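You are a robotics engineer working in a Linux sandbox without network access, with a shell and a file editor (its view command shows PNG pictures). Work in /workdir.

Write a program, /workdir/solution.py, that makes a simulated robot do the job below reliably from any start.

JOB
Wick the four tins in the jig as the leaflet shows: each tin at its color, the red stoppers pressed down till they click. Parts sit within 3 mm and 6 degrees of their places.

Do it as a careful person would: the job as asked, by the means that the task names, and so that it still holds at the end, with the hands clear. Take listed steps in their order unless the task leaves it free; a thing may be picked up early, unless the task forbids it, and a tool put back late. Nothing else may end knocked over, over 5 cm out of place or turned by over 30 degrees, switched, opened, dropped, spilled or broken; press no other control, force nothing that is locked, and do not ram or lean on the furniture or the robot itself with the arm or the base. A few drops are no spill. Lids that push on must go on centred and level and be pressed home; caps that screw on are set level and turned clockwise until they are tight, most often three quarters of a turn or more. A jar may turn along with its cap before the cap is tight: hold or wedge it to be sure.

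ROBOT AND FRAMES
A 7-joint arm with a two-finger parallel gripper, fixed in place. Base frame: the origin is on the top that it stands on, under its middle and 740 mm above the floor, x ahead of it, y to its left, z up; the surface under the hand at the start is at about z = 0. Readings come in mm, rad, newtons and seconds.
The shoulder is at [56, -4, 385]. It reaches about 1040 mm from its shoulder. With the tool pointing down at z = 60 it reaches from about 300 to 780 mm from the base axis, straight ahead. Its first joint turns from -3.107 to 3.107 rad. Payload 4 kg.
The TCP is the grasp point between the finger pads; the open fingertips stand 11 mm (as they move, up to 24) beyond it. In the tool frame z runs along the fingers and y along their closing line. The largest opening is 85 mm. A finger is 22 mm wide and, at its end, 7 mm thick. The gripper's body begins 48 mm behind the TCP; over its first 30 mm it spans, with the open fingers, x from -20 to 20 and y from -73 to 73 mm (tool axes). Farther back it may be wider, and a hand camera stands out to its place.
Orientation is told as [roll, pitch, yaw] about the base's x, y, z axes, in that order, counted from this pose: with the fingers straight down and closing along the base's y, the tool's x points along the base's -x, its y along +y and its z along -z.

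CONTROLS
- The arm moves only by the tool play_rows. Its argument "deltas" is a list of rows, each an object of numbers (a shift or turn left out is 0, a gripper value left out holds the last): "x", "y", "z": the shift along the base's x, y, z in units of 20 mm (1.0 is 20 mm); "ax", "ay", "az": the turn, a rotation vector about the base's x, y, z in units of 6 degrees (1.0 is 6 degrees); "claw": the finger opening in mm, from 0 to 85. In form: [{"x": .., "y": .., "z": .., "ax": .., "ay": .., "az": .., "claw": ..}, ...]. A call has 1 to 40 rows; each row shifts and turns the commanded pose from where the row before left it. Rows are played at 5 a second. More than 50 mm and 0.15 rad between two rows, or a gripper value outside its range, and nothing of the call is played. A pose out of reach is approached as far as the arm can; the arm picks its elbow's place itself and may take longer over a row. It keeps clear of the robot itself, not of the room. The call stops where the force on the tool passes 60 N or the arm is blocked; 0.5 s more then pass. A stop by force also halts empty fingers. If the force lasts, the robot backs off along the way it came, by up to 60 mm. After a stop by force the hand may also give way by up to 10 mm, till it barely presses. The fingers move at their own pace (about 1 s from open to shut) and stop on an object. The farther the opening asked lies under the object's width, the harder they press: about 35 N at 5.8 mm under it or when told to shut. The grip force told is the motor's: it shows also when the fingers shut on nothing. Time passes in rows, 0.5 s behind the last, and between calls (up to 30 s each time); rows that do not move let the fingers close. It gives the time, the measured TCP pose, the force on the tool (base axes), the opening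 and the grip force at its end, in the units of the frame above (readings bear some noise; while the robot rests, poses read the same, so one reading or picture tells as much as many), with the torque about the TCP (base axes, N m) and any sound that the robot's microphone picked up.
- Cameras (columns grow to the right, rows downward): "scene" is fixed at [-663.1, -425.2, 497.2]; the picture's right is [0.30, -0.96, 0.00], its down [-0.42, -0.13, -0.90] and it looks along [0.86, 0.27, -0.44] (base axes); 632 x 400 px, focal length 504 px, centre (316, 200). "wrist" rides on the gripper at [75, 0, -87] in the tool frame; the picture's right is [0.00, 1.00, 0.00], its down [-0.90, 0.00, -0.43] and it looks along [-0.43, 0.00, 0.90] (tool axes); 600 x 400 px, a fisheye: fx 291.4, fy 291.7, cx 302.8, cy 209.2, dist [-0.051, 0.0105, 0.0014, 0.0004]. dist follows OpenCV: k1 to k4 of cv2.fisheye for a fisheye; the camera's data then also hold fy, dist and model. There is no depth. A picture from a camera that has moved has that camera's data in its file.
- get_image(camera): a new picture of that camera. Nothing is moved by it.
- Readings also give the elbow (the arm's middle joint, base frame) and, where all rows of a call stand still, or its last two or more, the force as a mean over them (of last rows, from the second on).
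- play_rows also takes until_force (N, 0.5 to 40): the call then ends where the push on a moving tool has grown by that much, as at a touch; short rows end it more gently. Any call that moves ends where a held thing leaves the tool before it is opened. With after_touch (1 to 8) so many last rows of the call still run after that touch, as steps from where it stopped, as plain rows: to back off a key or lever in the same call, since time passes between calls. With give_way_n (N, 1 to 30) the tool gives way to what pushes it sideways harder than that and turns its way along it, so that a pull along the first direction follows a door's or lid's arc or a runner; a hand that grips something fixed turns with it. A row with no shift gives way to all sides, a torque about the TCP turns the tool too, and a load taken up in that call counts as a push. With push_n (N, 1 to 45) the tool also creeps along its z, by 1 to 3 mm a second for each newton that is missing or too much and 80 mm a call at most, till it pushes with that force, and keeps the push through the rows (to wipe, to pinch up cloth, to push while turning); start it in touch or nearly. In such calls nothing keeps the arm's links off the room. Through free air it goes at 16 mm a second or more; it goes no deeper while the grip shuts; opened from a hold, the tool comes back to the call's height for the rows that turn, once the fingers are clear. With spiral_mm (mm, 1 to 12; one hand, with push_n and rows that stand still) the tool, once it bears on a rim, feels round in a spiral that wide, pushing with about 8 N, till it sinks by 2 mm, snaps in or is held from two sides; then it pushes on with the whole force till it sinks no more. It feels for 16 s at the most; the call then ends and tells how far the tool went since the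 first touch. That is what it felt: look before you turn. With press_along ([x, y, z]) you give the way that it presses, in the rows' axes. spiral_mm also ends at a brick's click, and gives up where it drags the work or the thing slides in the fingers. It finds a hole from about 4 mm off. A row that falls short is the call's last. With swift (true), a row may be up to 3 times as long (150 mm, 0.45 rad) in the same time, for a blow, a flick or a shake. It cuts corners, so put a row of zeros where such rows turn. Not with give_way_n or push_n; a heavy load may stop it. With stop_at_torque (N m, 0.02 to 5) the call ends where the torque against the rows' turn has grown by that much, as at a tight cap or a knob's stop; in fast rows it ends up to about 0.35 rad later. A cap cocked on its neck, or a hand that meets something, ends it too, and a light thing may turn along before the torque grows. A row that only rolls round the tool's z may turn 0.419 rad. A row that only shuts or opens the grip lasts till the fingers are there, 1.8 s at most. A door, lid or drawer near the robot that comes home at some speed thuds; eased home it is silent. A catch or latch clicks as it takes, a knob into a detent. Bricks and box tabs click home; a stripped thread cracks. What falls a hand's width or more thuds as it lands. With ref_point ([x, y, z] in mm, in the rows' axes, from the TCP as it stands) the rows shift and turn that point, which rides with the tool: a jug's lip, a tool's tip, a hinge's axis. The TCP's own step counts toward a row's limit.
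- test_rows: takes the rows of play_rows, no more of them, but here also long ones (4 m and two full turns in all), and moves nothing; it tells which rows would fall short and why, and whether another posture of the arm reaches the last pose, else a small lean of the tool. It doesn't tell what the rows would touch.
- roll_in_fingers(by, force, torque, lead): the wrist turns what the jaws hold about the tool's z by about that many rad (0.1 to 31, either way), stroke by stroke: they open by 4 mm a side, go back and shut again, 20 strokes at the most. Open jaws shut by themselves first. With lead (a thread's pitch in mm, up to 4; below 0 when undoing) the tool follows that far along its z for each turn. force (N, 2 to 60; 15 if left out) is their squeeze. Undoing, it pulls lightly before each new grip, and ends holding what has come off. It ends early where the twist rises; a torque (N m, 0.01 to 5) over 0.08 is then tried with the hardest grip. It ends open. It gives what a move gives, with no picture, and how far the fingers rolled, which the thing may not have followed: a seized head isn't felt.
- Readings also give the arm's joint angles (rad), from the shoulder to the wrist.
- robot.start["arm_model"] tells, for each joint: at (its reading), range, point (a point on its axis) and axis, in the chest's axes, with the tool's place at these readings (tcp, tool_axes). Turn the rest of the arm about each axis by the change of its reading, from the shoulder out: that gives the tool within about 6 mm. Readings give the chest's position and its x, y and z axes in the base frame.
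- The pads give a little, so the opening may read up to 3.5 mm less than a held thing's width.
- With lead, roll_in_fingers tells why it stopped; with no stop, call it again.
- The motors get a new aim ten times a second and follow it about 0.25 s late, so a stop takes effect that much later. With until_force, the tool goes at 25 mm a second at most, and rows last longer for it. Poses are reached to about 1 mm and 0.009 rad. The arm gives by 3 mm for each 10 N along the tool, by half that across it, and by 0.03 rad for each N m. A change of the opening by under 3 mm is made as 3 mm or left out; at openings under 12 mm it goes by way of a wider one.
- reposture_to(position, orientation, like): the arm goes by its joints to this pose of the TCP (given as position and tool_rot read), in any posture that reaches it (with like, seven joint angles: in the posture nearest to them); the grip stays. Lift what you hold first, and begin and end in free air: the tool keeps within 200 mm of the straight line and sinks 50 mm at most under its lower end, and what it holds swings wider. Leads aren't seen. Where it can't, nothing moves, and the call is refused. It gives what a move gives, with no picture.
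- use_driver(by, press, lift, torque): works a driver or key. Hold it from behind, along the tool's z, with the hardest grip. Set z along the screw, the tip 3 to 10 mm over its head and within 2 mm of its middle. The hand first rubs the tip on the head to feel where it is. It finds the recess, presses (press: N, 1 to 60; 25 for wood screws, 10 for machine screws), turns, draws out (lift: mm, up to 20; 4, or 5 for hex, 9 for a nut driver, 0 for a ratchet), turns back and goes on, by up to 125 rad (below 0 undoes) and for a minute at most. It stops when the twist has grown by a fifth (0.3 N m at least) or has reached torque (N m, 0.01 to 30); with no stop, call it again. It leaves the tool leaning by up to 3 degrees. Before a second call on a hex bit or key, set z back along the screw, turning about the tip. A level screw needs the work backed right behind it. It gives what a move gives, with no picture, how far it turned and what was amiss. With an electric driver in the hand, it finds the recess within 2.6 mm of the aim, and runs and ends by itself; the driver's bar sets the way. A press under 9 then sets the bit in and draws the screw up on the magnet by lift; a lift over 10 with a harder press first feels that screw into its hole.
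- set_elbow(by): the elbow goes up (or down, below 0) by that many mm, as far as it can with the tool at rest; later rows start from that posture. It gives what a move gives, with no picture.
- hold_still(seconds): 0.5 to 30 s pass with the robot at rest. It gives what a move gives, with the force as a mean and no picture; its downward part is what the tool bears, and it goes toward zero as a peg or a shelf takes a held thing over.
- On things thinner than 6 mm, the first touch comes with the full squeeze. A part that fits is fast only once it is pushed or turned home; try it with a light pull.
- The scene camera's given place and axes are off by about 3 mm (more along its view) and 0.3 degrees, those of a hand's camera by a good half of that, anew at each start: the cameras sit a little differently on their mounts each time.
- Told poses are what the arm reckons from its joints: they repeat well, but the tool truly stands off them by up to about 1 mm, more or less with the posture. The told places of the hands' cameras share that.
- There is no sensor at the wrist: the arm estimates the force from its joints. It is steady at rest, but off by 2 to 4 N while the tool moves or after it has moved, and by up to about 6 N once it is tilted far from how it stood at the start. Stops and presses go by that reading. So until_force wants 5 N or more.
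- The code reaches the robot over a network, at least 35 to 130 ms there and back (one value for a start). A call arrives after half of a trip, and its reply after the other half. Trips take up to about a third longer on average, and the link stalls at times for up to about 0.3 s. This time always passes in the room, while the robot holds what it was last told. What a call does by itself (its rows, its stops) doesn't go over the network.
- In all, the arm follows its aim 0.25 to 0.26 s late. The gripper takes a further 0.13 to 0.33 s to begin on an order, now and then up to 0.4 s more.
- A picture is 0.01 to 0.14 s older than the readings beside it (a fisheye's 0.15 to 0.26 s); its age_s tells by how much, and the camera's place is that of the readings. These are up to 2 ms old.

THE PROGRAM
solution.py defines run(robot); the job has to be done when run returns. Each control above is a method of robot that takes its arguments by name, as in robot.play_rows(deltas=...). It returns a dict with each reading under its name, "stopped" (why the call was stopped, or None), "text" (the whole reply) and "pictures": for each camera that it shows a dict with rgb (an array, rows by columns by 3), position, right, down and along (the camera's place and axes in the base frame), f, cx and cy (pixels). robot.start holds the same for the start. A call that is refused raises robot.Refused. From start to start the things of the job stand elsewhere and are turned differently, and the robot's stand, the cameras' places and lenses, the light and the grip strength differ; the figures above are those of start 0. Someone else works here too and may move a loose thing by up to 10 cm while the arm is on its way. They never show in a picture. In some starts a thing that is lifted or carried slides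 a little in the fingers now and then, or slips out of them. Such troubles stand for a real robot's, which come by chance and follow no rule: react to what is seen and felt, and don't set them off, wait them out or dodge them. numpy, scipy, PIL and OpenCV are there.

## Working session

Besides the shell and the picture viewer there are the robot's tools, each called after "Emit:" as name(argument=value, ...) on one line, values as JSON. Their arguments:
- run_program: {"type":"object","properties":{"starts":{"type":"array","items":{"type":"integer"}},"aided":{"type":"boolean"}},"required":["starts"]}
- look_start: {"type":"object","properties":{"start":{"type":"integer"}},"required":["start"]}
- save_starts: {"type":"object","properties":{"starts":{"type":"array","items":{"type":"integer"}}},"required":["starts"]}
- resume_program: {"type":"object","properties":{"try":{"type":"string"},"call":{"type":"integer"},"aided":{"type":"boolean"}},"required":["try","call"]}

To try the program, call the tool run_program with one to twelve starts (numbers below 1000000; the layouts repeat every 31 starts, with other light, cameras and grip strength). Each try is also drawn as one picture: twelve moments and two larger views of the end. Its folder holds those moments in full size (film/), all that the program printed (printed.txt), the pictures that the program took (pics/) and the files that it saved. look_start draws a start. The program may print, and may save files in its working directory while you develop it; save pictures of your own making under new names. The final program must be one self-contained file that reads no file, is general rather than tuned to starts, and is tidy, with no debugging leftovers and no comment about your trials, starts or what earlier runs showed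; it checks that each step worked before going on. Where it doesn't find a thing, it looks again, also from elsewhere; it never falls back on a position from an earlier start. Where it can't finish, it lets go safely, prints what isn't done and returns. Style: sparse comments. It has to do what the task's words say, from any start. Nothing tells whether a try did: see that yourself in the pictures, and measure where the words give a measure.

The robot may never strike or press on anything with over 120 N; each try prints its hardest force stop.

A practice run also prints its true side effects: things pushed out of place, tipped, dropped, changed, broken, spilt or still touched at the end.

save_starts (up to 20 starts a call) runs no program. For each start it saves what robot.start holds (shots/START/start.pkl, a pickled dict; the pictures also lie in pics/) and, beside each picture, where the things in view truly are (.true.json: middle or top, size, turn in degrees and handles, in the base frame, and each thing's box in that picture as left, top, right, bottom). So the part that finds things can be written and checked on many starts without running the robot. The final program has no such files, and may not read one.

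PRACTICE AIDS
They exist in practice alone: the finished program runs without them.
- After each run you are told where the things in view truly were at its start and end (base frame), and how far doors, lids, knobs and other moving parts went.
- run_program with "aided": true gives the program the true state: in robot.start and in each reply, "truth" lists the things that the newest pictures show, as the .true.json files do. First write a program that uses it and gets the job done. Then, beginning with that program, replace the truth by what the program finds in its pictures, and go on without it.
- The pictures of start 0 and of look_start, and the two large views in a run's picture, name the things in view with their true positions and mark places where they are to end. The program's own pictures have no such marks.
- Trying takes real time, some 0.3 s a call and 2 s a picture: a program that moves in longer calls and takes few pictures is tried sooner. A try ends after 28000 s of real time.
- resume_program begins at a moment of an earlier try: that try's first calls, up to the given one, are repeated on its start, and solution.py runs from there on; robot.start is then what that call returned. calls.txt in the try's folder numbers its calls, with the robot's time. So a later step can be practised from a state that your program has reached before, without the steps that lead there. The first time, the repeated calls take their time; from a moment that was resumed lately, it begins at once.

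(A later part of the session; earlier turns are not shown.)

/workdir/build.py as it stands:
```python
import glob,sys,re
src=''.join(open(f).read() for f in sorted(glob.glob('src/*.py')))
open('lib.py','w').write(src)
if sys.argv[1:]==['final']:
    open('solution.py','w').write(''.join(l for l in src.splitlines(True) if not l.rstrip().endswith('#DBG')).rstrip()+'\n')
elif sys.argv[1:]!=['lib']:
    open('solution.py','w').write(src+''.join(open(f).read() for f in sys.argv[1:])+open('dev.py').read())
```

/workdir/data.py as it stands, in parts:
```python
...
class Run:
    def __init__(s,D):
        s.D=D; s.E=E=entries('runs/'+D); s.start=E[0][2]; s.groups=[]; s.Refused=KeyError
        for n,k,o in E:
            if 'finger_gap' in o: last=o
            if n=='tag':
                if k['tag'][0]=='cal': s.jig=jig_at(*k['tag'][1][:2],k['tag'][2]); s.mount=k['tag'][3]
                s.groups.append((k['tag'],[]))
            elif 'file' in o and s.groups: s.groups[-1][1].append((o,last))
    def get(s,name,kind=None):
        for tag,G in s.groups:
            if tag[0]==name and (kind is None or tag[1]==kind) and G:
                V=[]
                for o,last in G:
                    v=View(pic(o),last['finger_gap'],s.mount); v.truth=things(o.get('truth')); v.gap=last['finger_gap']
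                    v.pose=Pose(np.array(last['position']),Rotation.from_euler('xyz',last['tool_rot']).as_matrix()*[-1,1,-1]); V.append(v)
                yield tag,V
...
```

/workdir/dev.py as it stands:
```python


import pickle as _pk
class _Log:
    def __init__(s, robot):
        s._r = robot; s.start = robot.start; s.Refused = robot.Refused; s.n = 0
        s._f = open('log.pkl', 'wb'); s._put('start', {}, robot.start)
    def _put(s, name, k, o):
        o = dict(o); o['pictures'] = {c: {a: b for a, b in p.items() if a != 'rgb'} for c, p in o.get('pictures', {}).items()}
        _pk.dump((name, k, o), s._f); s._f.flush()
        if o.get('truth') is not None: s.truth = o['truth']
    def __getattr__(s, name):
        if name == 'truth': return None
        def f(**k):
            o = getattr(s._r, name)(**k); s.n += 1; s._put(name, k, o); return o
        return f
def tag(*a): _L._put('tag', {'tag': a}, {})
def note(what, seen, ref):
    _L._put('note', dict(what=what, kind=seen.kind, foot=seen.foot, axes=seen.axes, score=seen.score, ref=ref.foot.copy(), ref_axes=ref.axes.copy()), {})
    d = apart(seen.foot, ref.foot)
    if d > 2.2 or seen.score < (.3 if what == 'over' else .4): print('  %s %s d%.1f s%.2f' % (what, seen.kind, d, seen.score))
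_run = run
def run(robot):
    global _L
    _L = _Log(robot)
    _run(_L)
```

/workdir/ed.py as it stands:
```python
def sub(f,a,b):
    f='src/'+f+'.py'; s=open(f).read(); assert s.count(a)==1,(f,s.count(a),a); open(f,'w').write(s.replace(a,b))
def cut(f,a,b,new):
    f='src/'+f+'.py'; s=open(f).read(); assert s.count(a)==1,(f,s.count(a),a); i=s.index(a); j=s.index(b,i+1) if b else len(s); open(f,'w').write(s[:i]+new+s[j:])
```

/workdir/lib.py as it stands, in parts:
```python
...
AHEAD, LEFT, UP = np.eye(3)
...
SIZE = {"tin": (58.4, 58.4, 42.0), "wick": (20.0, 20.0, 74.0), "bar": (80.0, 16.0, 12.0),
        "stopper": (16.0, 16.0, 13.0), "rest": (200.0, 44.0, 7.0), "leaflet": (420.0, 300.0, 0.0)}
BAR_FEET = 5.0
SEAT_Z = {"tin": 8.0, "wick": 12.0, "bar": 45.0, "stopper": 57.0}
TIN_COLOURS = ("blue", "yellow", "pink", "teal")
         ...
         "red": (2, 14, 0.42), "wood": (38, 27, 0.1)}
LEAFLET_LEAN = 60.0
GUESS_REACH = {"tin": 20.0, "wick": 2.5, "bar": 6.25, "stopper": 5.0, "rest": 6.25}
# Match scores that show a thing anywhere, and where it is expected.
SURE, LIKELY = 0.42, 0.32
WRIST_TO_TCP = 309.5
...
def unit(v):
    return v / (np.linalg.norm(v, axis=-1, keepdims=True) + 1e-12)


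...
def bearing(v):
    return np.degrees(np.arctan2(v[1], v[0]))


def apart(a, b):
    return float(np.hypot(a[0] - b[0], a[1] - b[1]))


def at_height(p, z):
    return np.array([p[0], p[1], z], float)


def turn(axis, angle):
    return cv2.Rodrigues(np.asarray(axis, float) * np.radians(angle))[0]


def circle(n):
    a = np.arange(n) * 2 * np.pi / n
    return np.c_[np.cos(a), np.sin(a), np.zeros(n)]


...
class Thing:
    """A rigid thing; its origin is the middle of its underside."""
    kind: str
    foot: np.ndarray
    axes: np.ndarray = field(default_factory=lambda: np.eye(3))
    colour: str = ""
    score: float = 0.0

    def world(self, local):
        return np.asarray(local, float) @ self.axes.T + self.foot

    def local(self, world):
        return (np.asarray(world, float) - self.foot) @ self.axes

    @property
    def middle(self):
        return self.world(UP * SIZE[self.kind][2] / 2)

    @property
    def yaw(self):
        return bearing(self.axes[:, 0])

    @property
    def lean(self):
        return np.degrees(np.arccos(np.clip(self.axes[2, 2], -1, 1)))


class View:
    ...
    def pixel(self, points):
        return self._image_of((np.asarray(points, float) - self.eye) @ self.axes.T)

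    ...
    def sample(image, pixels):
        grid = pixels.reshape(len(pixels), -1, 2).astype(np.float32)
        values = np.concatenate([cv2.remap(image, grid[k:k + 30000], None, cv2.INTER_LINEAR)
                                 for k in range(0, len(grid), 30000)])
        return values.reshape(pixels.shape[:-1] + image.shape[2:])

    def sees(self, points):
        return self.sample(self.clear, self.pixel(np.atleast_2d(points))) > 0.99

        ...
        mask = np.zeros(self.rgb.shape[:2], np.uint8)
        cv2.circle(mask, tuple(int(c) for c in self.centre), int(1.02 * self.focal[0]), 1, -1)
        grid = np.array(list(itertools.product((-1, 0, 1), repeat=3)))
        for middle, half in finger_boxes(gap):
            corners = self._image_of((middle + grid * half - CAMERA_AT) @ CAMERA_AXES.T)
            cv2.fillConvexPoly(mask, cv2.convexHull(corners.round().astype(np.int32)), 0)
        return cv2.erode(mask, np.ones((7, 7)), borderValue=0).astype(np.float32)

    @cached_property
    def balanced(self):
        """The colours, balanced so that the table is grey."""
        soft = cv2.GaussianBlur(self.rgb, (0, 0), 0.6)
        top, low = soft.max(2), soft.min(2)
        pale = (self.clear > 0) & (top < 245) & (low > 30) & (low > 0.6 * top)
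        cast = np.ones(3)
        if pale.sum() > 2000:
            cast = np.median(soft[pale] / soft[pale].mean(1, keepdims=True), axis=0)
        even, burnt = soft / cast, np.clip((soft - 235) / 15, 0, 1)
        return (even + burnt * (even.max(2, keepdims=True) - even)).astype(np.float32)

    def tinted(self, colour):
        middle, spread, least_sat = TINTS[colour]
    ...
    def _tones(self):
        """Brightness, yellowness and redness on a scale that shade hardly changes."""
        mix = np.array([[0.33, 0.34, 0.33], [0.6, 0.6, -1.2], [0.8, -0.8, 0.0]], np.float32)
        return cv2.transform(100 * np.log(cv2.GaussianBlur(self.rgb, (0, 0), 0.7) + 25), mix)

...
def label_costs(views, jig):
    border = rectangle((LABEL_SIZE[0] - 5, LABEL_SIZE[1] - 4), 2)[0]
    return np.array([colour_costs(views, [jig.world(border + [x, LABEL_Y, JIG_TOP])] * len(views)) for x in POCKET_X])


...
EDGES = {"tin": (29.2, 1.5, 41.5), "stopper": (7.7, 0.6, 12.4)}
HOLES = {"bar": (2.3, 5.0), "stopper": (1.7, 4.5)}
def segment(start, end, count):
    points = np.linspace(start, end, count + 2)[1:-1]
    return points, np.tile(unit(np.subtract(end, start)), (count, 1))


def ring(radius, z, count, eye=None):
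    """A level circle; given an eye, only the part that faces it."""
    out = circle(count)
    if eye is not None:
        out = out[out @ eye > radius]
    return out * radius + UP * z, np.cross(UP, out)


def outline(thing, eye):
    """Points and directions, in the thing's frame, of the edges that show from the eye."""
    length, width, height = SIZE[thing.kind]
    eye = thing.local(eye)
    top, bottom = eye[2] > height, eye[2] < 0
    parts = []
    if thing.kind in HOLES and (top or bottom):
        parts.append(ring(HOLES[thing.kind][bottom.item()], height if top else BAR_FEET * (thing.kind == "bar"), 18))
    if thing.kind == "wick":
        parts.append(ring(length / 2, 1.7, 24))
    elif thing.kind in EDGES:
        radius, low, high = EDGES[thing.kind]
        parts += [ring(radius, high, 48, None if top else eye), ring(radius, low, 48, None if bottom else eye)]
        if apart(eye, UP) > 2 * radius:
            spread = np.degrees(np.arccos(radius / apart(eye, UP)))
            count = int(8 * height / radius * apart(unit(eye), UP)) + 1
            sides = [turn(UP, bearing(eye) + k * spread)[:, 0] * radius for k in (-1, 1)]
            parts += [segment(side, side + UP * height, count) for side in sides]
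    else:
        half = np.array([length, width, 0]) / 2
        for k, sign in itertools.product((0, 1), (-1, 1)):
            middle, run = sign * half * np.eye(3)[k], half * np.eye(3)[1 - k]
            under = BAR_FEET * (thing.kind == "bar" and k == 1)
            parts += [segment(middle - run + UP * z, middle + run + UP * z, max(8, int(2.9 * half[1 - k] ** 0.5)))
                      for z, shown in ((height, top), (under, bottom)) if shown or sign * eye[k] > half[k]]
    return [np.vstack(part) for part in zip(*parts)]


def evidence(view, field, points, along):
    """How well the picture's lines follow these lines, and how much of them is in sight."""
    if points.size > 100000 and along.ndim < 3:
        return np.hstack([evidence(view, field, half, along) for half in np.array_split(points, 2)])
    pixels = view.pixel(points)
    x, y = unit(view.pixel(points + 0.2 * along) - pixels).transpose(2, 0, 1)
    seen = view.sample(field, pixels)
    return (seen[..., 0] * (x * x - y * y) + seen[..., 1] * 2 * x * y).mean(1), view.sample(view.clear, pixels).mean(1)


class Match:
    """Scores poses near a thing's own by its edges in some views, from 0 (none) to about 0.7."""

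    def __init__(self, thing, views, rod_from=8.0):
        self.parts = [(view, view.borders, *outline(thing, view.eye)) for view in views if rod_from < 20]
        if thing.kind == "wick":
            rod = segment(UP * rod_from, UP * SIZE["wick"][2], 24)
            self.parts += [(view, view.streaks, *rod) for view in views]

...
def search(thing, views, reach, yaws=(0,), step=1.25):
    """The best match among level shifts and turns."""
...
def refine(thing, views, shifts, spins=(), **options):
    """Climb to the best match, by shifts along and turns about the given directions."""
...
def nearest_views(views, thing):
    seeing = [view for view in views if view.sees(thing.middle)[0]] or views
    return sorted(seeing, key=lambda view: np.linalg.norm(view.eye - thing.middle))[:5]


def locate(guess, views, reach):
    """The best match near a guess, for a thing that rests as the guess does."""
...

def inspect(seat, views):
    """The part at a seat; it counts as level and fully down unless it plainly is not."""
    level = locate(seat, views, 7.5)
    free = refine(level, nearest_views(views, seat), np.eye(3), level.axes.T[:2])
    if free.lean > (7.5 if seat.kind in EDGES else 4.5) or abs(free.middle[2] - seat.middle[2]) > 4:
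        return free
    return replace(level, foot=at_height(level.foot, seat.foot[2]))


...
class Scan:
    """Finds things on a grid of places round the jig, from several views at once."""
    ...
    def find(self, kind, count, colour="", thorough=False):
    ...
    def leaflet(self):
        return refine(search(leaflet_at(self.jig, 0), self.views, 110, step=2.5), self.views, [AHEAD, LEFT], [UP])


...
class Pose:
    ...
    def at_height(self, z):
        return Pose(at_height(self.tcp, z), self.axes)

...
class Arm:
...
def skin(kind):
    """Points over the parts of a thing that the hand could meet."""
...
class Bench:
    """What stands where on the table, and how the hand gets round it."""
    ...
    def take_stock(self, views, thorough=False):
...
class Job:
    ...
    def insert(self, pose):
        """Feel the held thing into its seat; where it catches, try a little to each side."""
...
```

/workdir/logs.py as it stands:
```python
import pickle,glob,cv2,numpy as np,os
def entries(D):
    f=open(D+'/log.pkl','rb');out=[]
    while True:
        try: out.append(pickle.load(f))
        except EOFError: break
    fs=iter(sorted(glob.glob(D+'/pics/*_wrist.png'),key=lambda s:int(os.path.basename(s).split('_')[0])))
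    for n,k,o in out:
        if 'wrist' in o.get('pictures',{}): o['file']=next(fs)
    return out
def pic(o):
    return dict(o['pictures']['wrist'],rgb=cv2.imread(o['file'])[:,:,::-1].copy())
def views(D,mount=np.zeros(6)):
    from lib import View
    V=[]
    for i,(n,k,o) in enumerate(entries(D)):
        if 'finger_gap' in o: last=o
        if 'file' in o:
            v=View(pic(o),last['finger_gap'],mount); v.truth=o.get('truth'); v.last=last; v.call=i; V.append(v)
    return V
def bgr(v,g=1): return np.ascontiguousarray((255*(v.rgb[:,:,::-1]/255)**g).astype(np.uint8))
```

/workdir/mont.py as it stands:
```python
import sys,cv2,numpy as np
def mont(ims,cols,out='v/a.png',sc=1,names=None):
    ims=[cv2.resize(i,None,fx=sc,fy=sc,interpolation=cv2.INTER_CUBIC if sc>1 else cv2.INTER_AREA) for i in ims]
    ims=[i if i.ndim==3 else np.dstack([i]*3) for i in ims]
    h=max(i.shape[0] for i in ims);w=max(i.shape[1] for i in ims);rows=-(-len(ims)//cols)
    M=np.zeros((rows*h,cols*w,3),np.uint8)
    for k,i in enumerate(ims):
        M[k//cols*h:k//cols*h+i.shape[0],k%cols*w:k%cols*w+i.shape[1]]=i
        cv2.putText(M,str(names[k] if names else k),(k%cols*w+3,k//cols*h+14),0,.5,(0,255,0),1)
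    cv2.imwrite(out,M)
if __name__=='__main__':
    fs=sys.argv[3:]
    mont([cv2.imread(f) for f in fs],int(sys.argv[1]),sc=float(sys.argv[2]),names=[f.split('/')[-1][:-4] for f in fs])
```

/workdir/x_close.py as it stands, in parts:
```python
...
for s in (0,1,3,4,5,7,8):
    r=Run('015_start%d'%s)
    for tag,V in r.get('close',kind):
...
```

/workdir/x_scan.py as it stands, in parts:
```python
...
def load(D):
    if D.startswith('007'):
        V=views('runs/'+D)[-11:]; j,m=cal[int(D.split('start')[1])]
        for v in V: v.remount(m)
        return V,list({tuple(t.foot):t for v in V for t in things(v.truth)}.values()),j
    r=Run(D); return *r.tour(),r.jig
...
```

```bash
cd /workdir && cat > x_layouts.py <<'EOF'
from data import *; import sys
out={}
for s in map(int,sys.argv[2:]):
    for D in sorted(glob.glob('runs/01[1-5]_start%d'%s))[::-1]:
        try:
            r=Run(D[5:]); V=next(r.get('tour'))[1][-10:]; b=Bench(Arm(r)); b.jig=r.jig; b.fixed.append(r.jig)
        except Exception as e: print(D,'skip',e); continue
        S=Scan(V,b.jig,b.fixed); b.fixed+=[S.leaflet(),*S.find('rest',1)]
        b.colours=[TIN_COLOURS[k] for k in linear_sum_assignment(label_costs(V,b.jig))[1]]
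        print(s,end=''); b.take_stock(V)
        out[s]=dict(run=D[5:],colours=b.colours,fixed=[t.__dict__ for t in b.fixed],loose=[t.__dict__ for t in b.loose],start=r.start); break
pickle.dump(out,open(sys.argv[1],'wb'))
EOF
export OMP_NUM_THREADS=1 OPENBLAS_NUM_THREADS=1; python3 x_layouts.py l1.pkl $(seq 0 15) > o1 & python3 x_layouts.py l2.pkl $(seq 16 30) > o2; wait; cat o1 o2 | tr '\n' ';'; python3 -c "
import pickle; pickle.dump({**pickle.load(open('l1.pkl','rb')),**pickle.load(open('l2.pkl','rb'))},open('layouts.pkl','wb'))"; rm l1.pkl l2.pkl o1 o2
```

```text
0  stock 16 / 16 min 0.52;1  stock 16 / 16 min 0.57;2  stock 16 / 16 min 0.53;3  stock 16 / 16 min 0.50;4  stock 16 / 16 min 0.56;5  stock 16 / 16 min 0.56;6  stock 16 / 16 min 0.43;7  stock 16 / 16 min 0.51;8  stock 16 / 16 min 0.51;9  stock 15 / 16 min 0.49;10  stock 16 / 16 min 0.53;11  stock 16 / 16 min 0.37;12  stock 16 / 16 min 0.56;13  stock 16 / 16 min 0.54;14  stock 16 / 16 min 0.54;15  stock 16 / 16 min 0.40;16  stock 16 / 16 min 0.48;17  stock 16 / 16 min 0.50;18  stock 16 / 16 min 0.53;19  stock 16 / 16 min 0.52;20  stock 16 / 16 min 0.49;21  stock 16 / 16 min 0.52;22  stock 16 / 16 min 0.53;23  stock 16 / 16 min 0.44;24  stock 16 / 16 min 0.59;25  stock 16 / 16 min 0.46;26  stock 16 / 16 min 0.50;27  stock 16 / 16 min 0.42;28  stock 16 / 16 min 0.43;29  stock 16 / 16 min 0.52;30  stock 16 / 16 min 0.56;
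```

```bash
cd /workdir && cp -r src src_014 && cat > p1.py <<'EOF'
from ed import *
cut('d_match','def outline(thing, eye):','def evidence(','''def prism_edges(profile, width, eye):
    """The edges that show of a clockwise profile in x and z, drawn out along y."""
    corners = np.insert(np.array(profile, float), 1, 0, axis=1)
    runs = np.roll(corners, -1, axis=0) - corners
    faces, half = (np.cross(runs, LEFT) * (eye - corners)).sum(1) > 0, LEFT * width / 2
    for k, (corner, run) in enumerate(zip(corners, runs)):
        lines = [(corner + side * half, run) for side in (-1, 1) if faces[k] or side * eye[1] > width / 2]
        hollow = np.cross(runs[k - 1], run)[1] < 0
        if faces[[k - 1, k]].sum() > hollow:
            lines.append((corner - half, 2 * half))
        for start, line in lines:
            broadside = 1 - (unit(line) @ unit(eye)) ** 2
            yield segment(start, start + line, int(2.4 * np.linalg.norm(line) ** 0.5 * broadside))


def outline(thing, eye):
    """Points and directions, in the thing's frame, of the edges that show from the eye."""
    length, width, height = SIZE[thing.kind]
    eye = thing.local(eye)
    top, bottom = eye[2] > height, eye[2] < 0
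    parts = []
    if thing.kind in HOLES and abs(unit(eye)[2]) > 0.35:
        parts.append(ring(HOLES[thing.kind][bottom.item()], height if top else BAR_FEET * (thing.kind == "bar"), 18))
    if thing.kind == "wick":
        parts.append(ring(length / 2, 1.7, 24))
    elif thing.kind in EDGES:
        radius, low, high = EDGES[thing.kind]
        parts += [ring(radius, high, 48, None if top else eye), ring(radius, low, 48, None if bottom else eye)]
        if apart(eye, UP) > 2 * radius:
            spread = np.degrees(np.arccos(radius / apart(eye, UP)))
            count = int(8 * height / radius * apart(unit(eye), UP)) + 1
            sides = [turn(UP, bearing(eye) + k * spread)[:, 0] * radius for k in (-1, 1)]
            parts += [segment(side, side + UP * height, count) for side in sides]
    else:
        end = [(length / 2, height), (length / 2, 0)] + [(BAR_SPAN / 2, 0), (BAR_SPAN / 2, BAR_FEET)] * (thing.kind == "bar")
        parts += prism_edges(end + [(-x, z) for x, z in end[::-1]], width, eye)
    return [np.vstack(part) for part in zip(*parts)]


''')
sub('a_head','BAR_FEET = 5.0','BAR_FEET, BAR_SPAN = 5.0, 64.0')
sub('b_view','''    @cached_property
    def streaks(self):''','''    @cached_property
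    def blurred_borders(self):
        return cv2.GaussianBlur(self.borders, (0, 0), 2.2)

    @cached_property
    def streaks(self):''')
sub('d_match','''    def __init__(self, thing, views, rod_from=8.0):
        self.parts = [(view, view.borders, *outline(thing, view.eye)) for view in views if rod_from < 20]
''','''    def __init__(self, thing, views, rod_from=8.0, rough=False):
        self.parts = [(view, view.borders, *outline(thing, view.eye)) for view in views if rod_from < 20]
        if rough:
            self.parts = [(view, view.blurred_borders, points[::3], along[::3]) for view, _, points, along in self.parts]
''')
EOF
python3 p1.py && python3 build.py lib && cat > x_fall.py <<'EOF'
from data import *; import sys,time
from mont import mont
def lowest(t): return t.world(skin(t.kind))[:,2].min()
def posed(t,axes): return replace(t,foot=t.middle-axes[:,2]*SIZE[t.kind][2]/2,axes=axes)
def postures(t):
    if t.kind=='bar':
        return [turn(UP,t.yaw+h)@turn(LEFT,p)@turn(AHEAD,r) for h in (-6,0,6) for p in range(-40,41,10) for r in range(0,360,90)]
    return [turn(UP,h)@turn(LEFT,l) for l in range(0,91,15) for h in np.linspace(0,360,int(23*np.sin(np.radians(l)))+1,endpoint=False)]
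def settle(guess,views,reach):
    views=nearest_views(views,guess); out=[]
    steps=np.arange(-reach,reach+.1,2.5); shifts=np.array(list(itertools.product(steps,steps,(0,7,20))))
    for axes in postures(guess):
        t=posed(guess,axes); feet=t.foot-UP*lowest(t)+shifts; sc=Match(t,views,rough=True)(feet,axes)
        out.append(replace(t,foot=feet[sc.argmax()],score=sc.max()))
    out.sort(key=lambda t:-t.score); n=3 if guess.kind=='bar' else 2
    fits=[refine(t,views,np.eye(3),t.axes.T[:n]*(3 if t.kind=='stopper' else 1)) for t in out[:8]]
    best=max(fits,key=lambda t:t.score)
    flips=[best]+[refine(posed(best,best.axes@turn(AHEAD,r)),views,np.eye(3),best.axes.T[:n]) for r in ((90,180,270) if n==3 else (180,))]
    return sorted(flips,key=lambda t:-t.score)
def crop(v,f):
    c=v.pixel(f.middle); d=np.linalg.norm(v.eye-f.middle); w=int(291/d*max(max(SIZE[f.kind]),25)*1.3)//2*2+1; k=200/w
    im=cv2.resize(cv2.getRectSubPix(bgr(v,.8),(w,w),tuple(map(float,c))),(200,200),interpolation=cv2.INTER_CUBIC)
    for p in v.pixel(f.world(outline(f,v.eye)[0])): cv2.circle(im,tuple(((p-c+w/2)*k).astype(int)),0,(255,0,0),2)
    return im
if __name__=='__main__':
  kind=sys.argv[1]; ims=[]; rng=np.random.default_rng(0)
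  for s in (0,1,3,4,5,7,8):
    r=Run('015_start%d'%s)
    for tag,V in r.get('close',kind):
        c=np.array(tag[2],float); t=min(V[0].truth,key=lambda t:np.linalg.norm(np.array(t.t['centre'])-c)); t0=time.time()
        g=Thing(kind,at_height(c+rng.uniform(-5,5,3),0),turn(UP,t.t['yaw']+rng.uniform(-5,5)))
        F=settle(g,V,10); f=F[0]
        print(s,c,t.t['tilt'],'->',(f.middle-c).round(1),round(f.lean),[(round(x.lean),round(float(x.score),2)) for x in F],round(time.time()-t0,1)); ims.append(crop(nearest_views(V,f)[0],f))
  mont(ims,6)
EOF
export OMP_NUM_THREADS=1 OPENBLAS_NUM_THREADS=1; python3 x_fall.py tin; python3 x_fall.py stopper; python3 x_fall.py bar
```

```text
0 [ 317. -183.   29.] 90 -> [-0.3 -1.  -0.1] 87 [(87, 0.68), (92, 0.68)] 1.0
1 [194. 379.  29.] 90 -> [-0.8  0.1 -0.3] 90 [(90, 0.7), (88, 0.68)] 1.0
7 [164. 253.  21.] 180 -> [ 0.1  0.8 -1. ] 0 [(0, 0.73), (180, 0.73)] 1.1
8 [372. 404.  26.] 170 -> [-1.3 -0.8 -0.8] 10 [(10, 0.75), (170, 0.74)] 1.2
0 [ 129. -296.   20.] 168 -> [ 2.  -1.6  1.9] 141 [(141, 0.36), (41, 0.33)] 1.1
0 [ 226. -147.   20.] 12 -> [-6.6  4.8 -0.4] 115 [(115, 0.23), (65, 0.22)] 1.0
0 [-84. -98.   7.] 90 -> [-0.6 -1.5  1.9] 93 [(93, 0.62), (87, 0.55)] 0.8
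1 [463.  94.   7.] 90 -> [ 0.5 -0.   1.6] 92 [(92, 0.62), (87, 0.62)] 1.0
1 [179. -52.   7.] 90 -> [0.3 0.1 1.8] 163 [(163, 0.63), (15, 0.57)] 0.8
1 [187.  78.   7.] 90 -> [-0.2  0.1  1.4] 161 [(161, 0.58), (19, 0.51)] 1.0
3 [375.  43.  21.] 103 -> [-0.1  0.1 -0.2] 103 [(103, 0.41), (75, 0.4)] 1.3
3 [532. 180.  22.] 120 -> [ 0.8 -4.  -7.4] 68 [(68, 0.33), (113, 0.31)] 1.0
3 [414. 407.   7.] 90 -> [-0.6 -0.7  1.1] 92 [(92, 0.67), (88, 0.65)] 1.0
4 [243. -27.   7.] 90 -> [ 0.3 -0.7  1.1] 89 [(89, 0.66), (91, 0.63)] 1.0
4 [304.  86.   7.] 90 -> [ 1.4 -1.   2.3] 167 [(167, 0.58), (13, 0.54)] 1.0
4 [221. -86.   7.] 180 -> [-0.1 -0.4  0.4] 179 [(179, 0.76), (2, 0.66)] 1.1
4 [345. 195.   7.] 90 -> [ 0.5 -0.2  0.7] 91 [(91, 0.62), (89, 0.62)] 1.0
5 [407.  48.   7.] 180 -> [-1.  -0.4  0.6] 179 [(179, 0.79), (1, 0.71)] 1.1
5 [417. 114.   7.] 90 -> [-0.6 -0.8  0.6] 175 [(175, 0.55), (2, 0.52)] 1.2
5 [ 463. -124.    7.] 90 -> [-0.4 -0.4  0. ] 166 [(166, 0.59), (14, 0.55)] 1.0
7 [379. 342.   7.] 90 -> [1.1 0.1 1.7] 91 [(91, 0.57), (89, 0.56)] 1.0
7 [339. 224.   7.] 90 -> [ 0.7 -0.3  1.2] 91 [(91, 0.62), (89, 0.6)] 1.0
7 [326.  73.   7.] 90 -> [ 1.2 -0.2  1.2] 91 [(91, 0.65), (89, 0.64)] 1.1
8 [362.  76.   7.] 90 -> [-1.2 -0.3  0.9] 91 [(91, 0.63), (89, 0.63)] 1.0
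8 [281. 193.  22.] 117 -> [-0.3 -1.3  1.8] 117 [(117, 0.41), (65, 0.4)] 1.1
0 [ 222. -158.   44.] 38 -> [-0.3 -0.5  0.6] 39 [(39, 0.5), (140, 0.31), (104, 0.3), (86, 0.27)] 1.9
0 [ 239. -240.   21.] 158 -> [-0.2 -0.   0.1] 158 [(158, 0.54), (21, 0.46), (90, 0.29), (92, 0.27)] 1.9
0 [  36. -254.    6.] 180 -> [ 0.1 -0.  -0.6] 179 [(179, 0.71), (7, 0.61), (89, 0.37), (90, 0.37)] 1.9
1 [314. -67.   8.] 90 -> [-0.3 -0.2  1.1] 89 [(89, 0.68), (96, 0.49), (13, 0.42), (173, 0.35)] 1.8
1 [170.  77.   8.] 90 -> [0.4 0.3 1.3] 87 [(87, 0.47), (19, 0.44), (179, 0.27), (93, 0.26)] 1.3
3 [345. 106.  18.] 20 -> [-1.5  0.1  0.5] 17 [(17, 0.58), (164, 0.36), (98, 0.29), (86, 0.28)] 1.9
3 [474.  54.  24.] 156 -> [-1.  -0.7 -0.7] 161 [(161, 0.56), (20, 0.45), (107, 0.29), (74, 0.28)] 2.0
3 [274. -25.  21.] 22 -> [-1.6 -0.2 -0.2] 21 [(21, 0.55), (104, 0.37), (157, 0.33), (81, 0.33)] 1.9
4 [258.  96.  16.] 161 -> [0.4 0.3 0.9] 163 [(163, 0.65), (18, 0.49), (87, 0.39), (98, 0.38)] 1.9
4 [357. 220.   6.] 180 -> [ 0.6 -0.2  0.9] 179 [(179, 0.69), (2, 0.57), (97, 0.44), (93, 0.34)] 1.9
4 [369. 107.   8.] 90 -> [0.3 0.1 1.5] 89 [(89, 0.67), (95, 0.48), (13, 0.42), (179, 0.33)] 1.8
5 [344. 131.  13.] 180 -> [-0.5 -0.7  0.5] 179 [(179, 0.62), (4, 0.48), (98, 0.37), (92, 0.32)] 1.8
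5 [312. 181.   8.] 90 -> [-0.3 -0.4  1.1] 90 [(90, 0.6), (91, 0.36), (1, 0.31), (179, 0.26)] 2.1
7 [367.  55.   8.] 90 -> [ 0.9 -0.7  1.3] 91 [(91, 0.65), (91, 0.43), (11, 0.38), (172, 0.32)] 1.9
7 [365. 361.  10.] 137 -> [ 1.   0.1 -1.8] 4 [(4, 0.46), (178, 0.42), (85, 0.41), (96, 0.38)] 1.8
7 [156.  79.   8.] 90 -> [1.3 0.3 1.6] 93 [(93, 0.53), (12, 0.35), (171, 0.34), (84, 0.33)] 1.5
8 [367. 104.   6.] 180 -> [-0.6 -0.6  0.4] 179 [(179, 0.7), (4, 0.6), (88, 0.34), (89, 0.33)] 1.8
8 [195. -66.   8.] 90 -> [-0.7 -0.4  1.1] 89 [(89, 0.6), (91, 0.4), (5, 0.3), (174, 0.28)] 1.7
8 [337. 207.  17.] 16 -> [-0.4 -0.8  1.2] 17 [(17, 0.62), (162, 0.42), (102, 0.32), (87, 0.28)] 1.9
```

View /workdir/v/a.png

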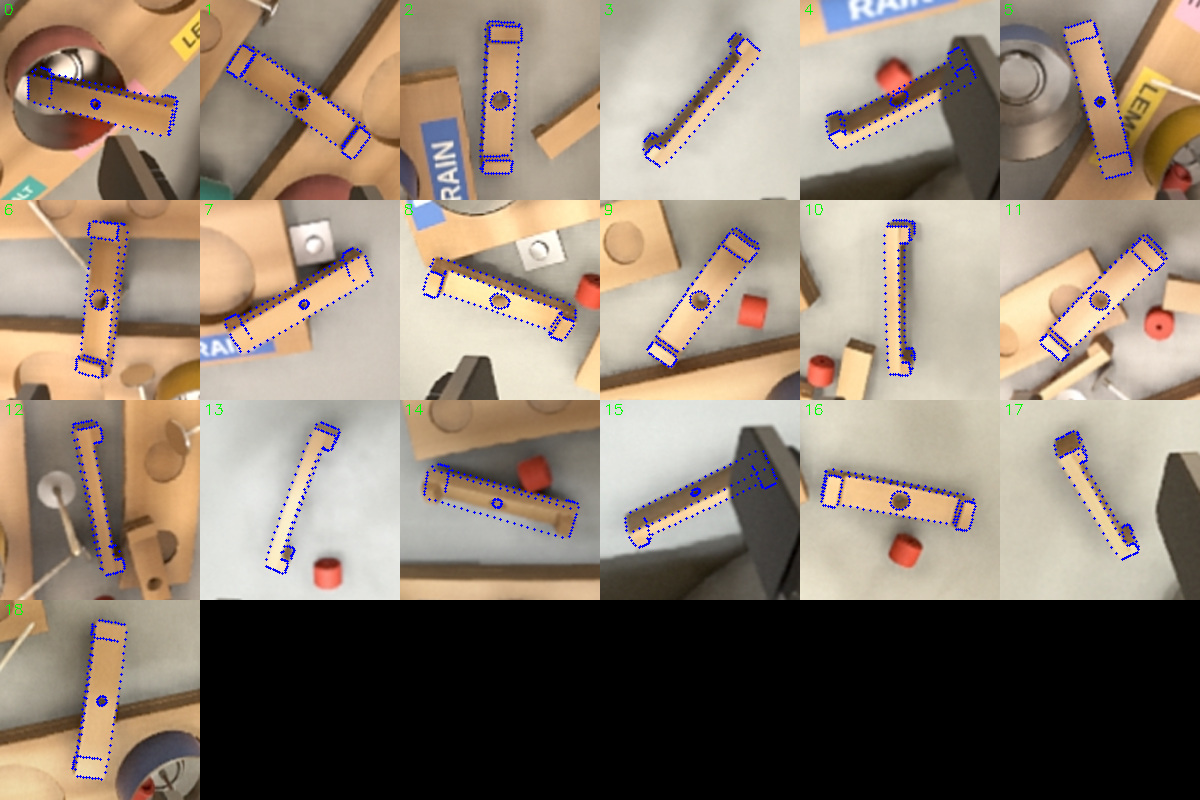

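```bash
cd /workdir && cat > p2.py <<'EOF'
from ed import *
sub('a_head','''    @property
    def middle(self):''','''    def posed(self, axes):
        """The same thing turned about its middle."""
        return replace(self, foot=self.middle - axes[:, 2] * SIZE[self.kind][2] / 2, axes=axes)

    @property
    def surface(self):
        return self.world(skin(self.kind))

    @property
    def lowest(self):
        return self.surface[:, 2].min()

    @property
    def middle(self):''')
sub('a_head','''    score: float = 0.0
''','''    score: float = 0.0
    doubtful: bool = False
''')
sub('e_scan','''def inspect(seat, views):''','''def postures(thing):
    """Families of ways in which a thing may have come to rest."""
    if thing.kind == "bar":
        return [[turn(UP, thing.yaw + yaw) @ turn(LEFT, pitch) @ turn(AHEAD, roll)
                 for yaw in (-6, 0, 6) for pitch in range(-40, 41, 10)] for roll in range(0, 360, 45)]
    return [[turn(UP, bearing(way)) @ turn(LEFT, lean) for way in circle(int(23 * np.sin(np.radians(lean))) + 1)]
            for lean in (*range(0, 91, 15), 180)]


def tint_lead(tin, views):
    """How much more of a tin's colour shows at its bottom than at its mouth."""
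    lead = 0.0
    for view in views:
        facing = unit(view.eye - tin.middle) @ tin.axes[:, 2]
        end = tin.world(np.vstack([ring(radius, SIZE["tin"][2] * (facing > 0), 16)[0] for radius in (8, 18)]))
        tinted = view.sample(view.tinted(tin.colour), view.pixel(end))
        lead -= facing * ((tinted - 0.5) * view.sees(end)).mean()
    return lead / len(views)


def settle(guess, views, reach):
    """The best match near a guess, however the thing rests."""
    def fit(thing):
        spins = {"bar": thing.axes.T, "tin": thing.axes.T[:2], "stopper": 3 * thing.axes.T[:2]}[thing.kind]
        thing = refine(thing, views, np.eye(3), spins)
        up = thing.axes @ min((*np.eye(3), *-np.eye(3), unit(thing.axes[2] * [thing.kind != "bar", 1, 0])),
                              key=lambda way: -way @ thing.axes[2])
        if up[2] < 0.992:
            return replace(thing, score=thing.score - 0.05)
        flat = thing.posed(cv2.Rodrigues(np.cross(up, UP))[0] @ thing.axes)
        return replace(flat, foot=flat.foot - UP * flat.lowest * (flat.lowest < 3))

    if guess.kind == "wick":
        return locate(guess, views, reach)
    views, fits = nearest_views(views, guess), []
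    steps = np.arange(-reach, reach + 0.1, 2.5)
    shifts = np.array(list(itertools.product(steps * (1 + (guess.kind == "bar")), steps, FLOORS))) @ turn(UP, guess.yaw).T
    for family in postures(guess):
        rough = []
        for thing in map(guess.posed, family):
            feet = thing.foot - UP * thing.lowest + shifts
            scores = Match(thing, views, rough=True)(feet, thing.axes)
            rough.append(replace(thing, foot=feet[scores.argmax()], score=scores.max()))
        fits += map(fit, sorted(rough, key=lambda thing: -thing.score)[:2])
    best = max(fits, key=lambda thing: thing.score)
    return max(best, fit(best.posed(best.axes @ turn(AHEAD, 180))),
               key=lambda thing: tint_lead(thing, views) if thing.kind == "tin" else thing.score)


def inspect(seat, views):''')
sub('a_head','LEAFLET_LEAN = 60.0\n','LEAFLET_LEAN = 60.0\n# Heights at which a fallen part may lie: table, wick rest, jig and tins.\nFLOORS = (0.0, 7.0, 20.0, 47.0)\n')
EOF
python3 p2.py && python3 build.py lib && cat > x_fall.py <<'EOF'
from data import *; import sys,time
from mont import mont
def crop(v,f):
    c=v.pixel(f.middle); d=np.linalg.norm(v.eye-f.middle); w=int(291/d*max(max(SIZE[f.kind]),25)*1.3)//2*2+1; k=200/w
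    im=cv2.resize(cv2.getRectSubPix(bgr(v,.8),(w,w),tuple(map(float,c))),(200,200),interpolation=cv2.INTER_CUBIC)
    for p in v.pixel(f.world(outline(f,v.eye)[0])): cv2.circle(im,tuple(((p-c+w/2)*k).astype(int)),0,(255,0,0),2)
    return im
if __name__=='__main__':
  kind=sys.argv[1]; ims=[]; rng=np.random.default_rng(0)
  for s in (0,1,3,4,5,7,8):
    r=Run('015_start%d'%s); W=list(r.get('tour'))[-1][1]
    for tag,V in r.get('close',kind):
        c=np.array(tag[2],float); t=min(V[0].truth,key=lambda t:np.linalg.norm(np.array(t.t['centre'])-c)); t0=time.time()
        g=Thing(kind,at_height(c+rng.uniform(-5,5,3),0),turn(UP,t.t['yaw']+rng.uniform(-5,5)),t.colour)
        f=settle(g,V,10); w=settle(g,W,10)
        print(s,int(c[2]),t.t['tilt'],'->',*['e%.1f l%d s%.2f |'%(np.linalg.norm(x.middle-c),round(x.lean),x.score) for x in (f,w)],round(f.axes[:,2]@w.axes[:,2],2),round(time.time()-t0,1)); ims.append(crop(nearest_views(V,f)[0],f))
  mont(ims,6)
EOF
export OMP_NUM_THREADS=1 OPENBLAS_NUM_THREADS=1; (python3 x_fall.py tin; python3 x_fall.py stopper) > o1 & python3 x_fall.py bar > o2; wait; cat o1 o2
```

```text
0 29 90 -> e1.0 l90 s0.68 | e0.4 l90 s0.63 | 1.0 3.9
1 29 90 -> e0.8 l90 s0.68 | e1.0 l90 s0.67 | 1.0 3.7
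7 21 180 -> e0.8 l180 s0.73 | e0.6 l180 s0.79 | 1.0 4.0
8 26 170 -> e1.7 l170 s0.69 | e1.4 l170 s0.70 | 1.0 3.9
0 20 168 -> e1.8 l180 s0.34 | e2.9 l180 s0.43 | 1.0 3.8
0 20 12 -> e31.8 l54 s0.24 | e36.2 l90 s0.25 | -0.75 3.6
0 7 90 -> e1.7 l90 s0.63 | e0.7 l116 s0.34 | 0.15 3.0
1 7 90 -> e1.1 l90 s0.62 | e0.8 l180 s0.61 | -0.0 3.3
1 7 90 -> e1.2 l90 s0.61 | e0.5 l180 s0.61 | 0.0 3.0
1 7 90 -> e1.3 l171 s0.52 | e1.2 l90 s0.62 | -0.03 3.3
3 21 103 -> e0.1 l103 s0.36 | e2.0 l180 s0.31 | 0.23 3.6
3 22 120 -> e1.1 l105 s0.30 | e2.6 l164 s0.34 | 0.11 3.6
3 7 90 -> e1.3 l90 s0.67 | e1.4 l90 s0.62 | -1.0 3.5
4 7 90 -> e1.2 l90 s0.66 | e1.1 l90 s0.57 | 1.0 3.5
4 7 90 -> e1.4 l90 s0.61 | e1.3 l90 s0.59 | 1.0 3.5
4 7 180 -> e0.6 l180 s0.76 | e0.5 l180 s0.68 | 1.0 3.6
4 7 90 -> e1.1 l90 s0.63 | e1.2 l90 s0.62 | -1.0 3.1
5 7 180 -> e1.2 l180 s0.79 | e1.2 l180 s0.75 | 1.0 3.5
5 7 90 -> e1.3 l90 s0.62 | e1.3 l90 s0.58 | -1.0 3.3
5 7 90 -> e1.2 l180 s0.58 | e1.4 l180 s0.58 | 1.0 3.5
7 7 90 -> e1.5 l90 s0.57 | e1.5 l180 s0.56 | 0.0 3.5
7 7 90 -> e1.3 l90 s0.62 | e1.0 l180 s0.60 | 0.0 3.5
7 7 90 -> e1.6 l90 s0.65 | e1.1 l180 s0.59 | 0.0 3.6
8 7 90 -> e1.5 l90 s0.63 | e1.3 l180 s0.58 | 0.0 3.4
8 22 117 -> e2.2 l117 s0.36 | e3.9 l111 s0.27 | 0.98 3.6
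0 44 38 -> e0.8 l39 s0.45 | e0.5 l39 s0.46 | 1.0 8.9
0 21 158 -> e0.4 l158 s0.48 | e0.8 l156 s0.51 | 1.0 8.9
0 6 180 -> e0.1 l180 s0.71 | e0.4 l180 s0.64 | 1.0 9.2
1 8 90 -> e0.4 l90 s0.68 | e0.3 l90 s0.60 | 1.0 8.8
1 8 90 -> e0.2 l90 s0.47 | e0.7 l90 s0.57 | 1.0 7.4
3 18 20 -> e1.6 l17 s0.53 | e1.7 l18 s0.46 | 1.0 9.3
3 24 156 -> e1.4 l161 s0.51 | e1.5 l164 s0.48 | 1.0 9.1
3 21 22 -> e1.3 l22 s0.49 | e1.5 l22 s0.49 | 1.0 8.9
4 16 161 -> e1.1 l163 s0.60 | e1.2 l164 s0.57 | 1.0 9.3
4 6 180 -> e0.6 l180 s0.69 | e0.6 l180 s0.66 | 1.0 9.2
4 8 90 -> e0.3 l90 s0.66 | e0.3 l90 s0.58 | 1.0 8.5
5 13 180 -> e1.0 l180 s0.62 | e0.7 l180 s0.56 | 1.0 9.3
5 8 90 -> e0.5 l90 s0.60 | e0.2 l90 s0.59 | 1.0 8.8
7 8 90 -> e1.1 l90 s0.64 | e1.1 l90 s0.57 | 1.0 8.6
7 10 137 -> e1.7 l138 s0.49 | e1.2 l0 s0.49 | -0.75 8.1
7 8 90 -> e1.7 l90 s0.53 | e0.9 l90 s0.56 | 1.0 6.4
8 6 180 -> e0.8 l180 s0.70 | e0.8 l180 s0.62 | 1.0 8.1
8 8 90 -> e0.8 l90 s0.58 | e1.0 l90 s0.52 | 1.0 8.4
8 17 16 -> e1.3 l16 s0.57 | e1.2 l16 s0.47 | 1.0 9.4
```

```bash
cd /workdir && cat > x_stop.py <<'EOF'
from data import *; import sys,time,copy
def crisp(v,k):
    w=copy.copy(v); T=v._tones()
    dx, dy = (cv2.Scharr(T, -1, j, 1 - j, scale=1 / 32) for j in (1, 0))
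    f = np.dstack([(dy * dy - dx * dx).sum(2), -2 * (dx * dy).sum(2)]); f=f/np.sqrt(np.linalg.norm(f, axis=2, keepdims=True) + 1e-6)
    size=np.linalg.norm(f,axis=2); w.__dict__['borders']=f/(cv2.dilate(size,cv2.getStructuringElement(cv2.MORPH_ELLIPSE,(k,k)))+3*np.median(size[v.clear>0])+.3)[...,None]*v.clear[...,None]
    return w
def three(c,V):
    out=[]
    for fam in ([np.eye(3)],[turn(AHEAD,180)],[turn(UP,h)@turn(LEFT,90) for h in range(0,360,20)]):
        R=[]
        for a in fam:
            t=Thing('stopper',at_height(c,0)).posed(a); t.foot=t.foot-UP*t.lowest; R.append(search(t,V,2,step=1))
        R.sort(key=lambda t:-t.score); out.append(max((refine(t,V,np.eye(3),[3*UP]) for t in R[:4]),key=lambda t:t.score))
    return out
for s in map(int,sys.argv[1:]):
    r=Run('015_start%d'%s); W=list(r.get('tour'))[-1][1]
    items=[(np.array(tag[2],float),V) for tag,V in r.get('close','stopper') if tag[2][2]<10]
    items+=[(min([t for t in V[0].truth if t.kind=='stopper'],key=lambda t:apart(t.foot,(V[0].pose.tcp+V[1].pose.tcp)/2)).middle,V) for tag,V in list(r.get('pre','stopper'))[:1]]
    for c,V in items:
        t=min(V[0].truth,key=lambda t:np.linalg.norm(np.array(t.t['centre'])-c)); o='%d t%3d'%(s,t.t['tilt']); ax=[]
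        for U in (V,W)[:1+(t.t['tilt']>5)]:
            U=nearest_views(U,t)
            for k in (0,7):
                F=three(c,[crisp(v,k) for v in U] if k else U); o+=' | '+' '.join('%.2f'%f.score for f in F); ax.append(round(bearing(F[2].axes[:,2])))
        print(o,ax,t.t['yaw'])
EOF
export OMP_NUM_THREADS=1 OPENBLAS_NUM_THREADS=1; python3 x_stop.py 0 1 3 4 > o1 & python3 x_stop.py 5 7 8 > o2; wait; cat o1 o2
```

```text
0 t 90 | 0.48 0.53 0.62 | 0.40 0.43 0.57 | 0.29 0.30 0.34 | 0.22 0.24 0.30 [48, 48, 132, 48] 137.0
0 t  0 | 0.73 0.69 0.45 | 0.66 0.56 0.35 [86, 83] -26.0
1 t 90 | 0.54 0.58 0.62 | 0.39 0.40 0.57 | 0.54 0.60 0.59 | 0.41 0.45 0.53 [-161, -161, 18, 18] -71.0
1 t 90 | 0.53 0.59 0.63 | 0.40 0.45 0.54 | 0.56 0.60 0.58 | 0.42 0.46 0.53 [113, 112, 113, 113] -159.0
1 t 90 | 0.51 0.57 0.52 | 0.37 0.42 0.47 | 0.53 0.58 0.60 | 0.42 0.45 0.52 [128, -52, 129, 129] 38.0
1 t  0 | 0.74 0.69 0.46 | 0.65 0.56 0.36 [136, 136] -31.0
3 t 90 | 0.57 0.61 0.67 | 0.41 0.42 0.60 | 0.54 0.58 0.57 | 0.39 0.43 0.51 [-126, -127, -125, 51] -36.0
3 t  0 | 0.73 0.68 0.45 | 0.65 0.56 0.34 [118, 123] -114.0
4 t 90 | 0.51 0.55 0.65 | 0.36 0.39 0.59 | 0.52 0.56 0.58 | 0.40 0.42 0.52 [123, 122, 125, 125] -146.0
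4 t 90 | 0.54 0.58 0.61 | 0.39 0.41 0.56 | 0.53 0.56 0.59 | 0.43 0.43 0.55 [-126, -126, -127, -126] 144.0
4 t180 | 0.65 0.76 0.51 | 0.56 0.67 0.42 | 0.61 0.67 0.50 | 0.49 0.57 0.40 [171, 161, -156, -161] -124.0
4 t 90 | 0.52 0.55 0.62 | 0.36 0.37 0.56 | 0.53 0.57 0.62 | 0.39 0.41 0.56 [-116, -116, 64, 64] -26.0
4 t  0 | 0.73 0.68 0.44 | 0.66 0.56 0.33 [175, 178] 105.0
5 t180 | 0.71 0.79 0.44 | 0.56 0.68 0.34 | 0.65 0.75 0.47 | 0.52 0.63 0.40 [125, 134, -60, 19] -45.0
5 t 90 | 0.52 0.54 0.61 | 0.37 0.38 0.55 | 0.52 0.57 0.58 | 0.40 0.43 0.53 [173, 173, -7, -8] -97.0
5 t 90 | 0.54 0.58 0.62 | 0.37 0.39 0.55 | 0.52 0.57 0.55 | 0.42 0.45 0.52 [115, 115, -67, -67] -156.0
5 t  0 | 0.69 0.65 0.46 | 0.62 0.53 0.36 [150, 145] -133.0
7 t 90 | 0.49 0.53 0.57 | 0.35 0.37 0.50 | 0.50 0.56 0.55 | 0.40 0.44 0.49 [-71, -70, 112, 113] -159.0
7 t 90 | 0.53 0.56 0.62 | 0.42 0.44 0.55 | 0.54 0.60 0.59 | 0.42 0.46 0.52 [-137, -137, 44, 44] 134.0
7 t 90 | 0.56 0.60 0.65 | 0.39 0.41 0.57 | 0.56 0.59 0.58 | 0.45 0.46 0.53 [140, 140, 141, 141] -130.0
7 t  0 | 0.71 0.67 0.45 | 0.66 0.56 0.35 [155, 151] -30.0
8 t 90 | 0.50 0.54 0.63 | 0.33 0.35 0.57 | 0.53 0.57 0.57 | 0.41 0.42 0.52 [-131, -131, 49, 49] 139.0
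8 t  0 | 0.71 0.66 0.45 | 0.64 0.54 0.32 [162, 162] -160.0
```

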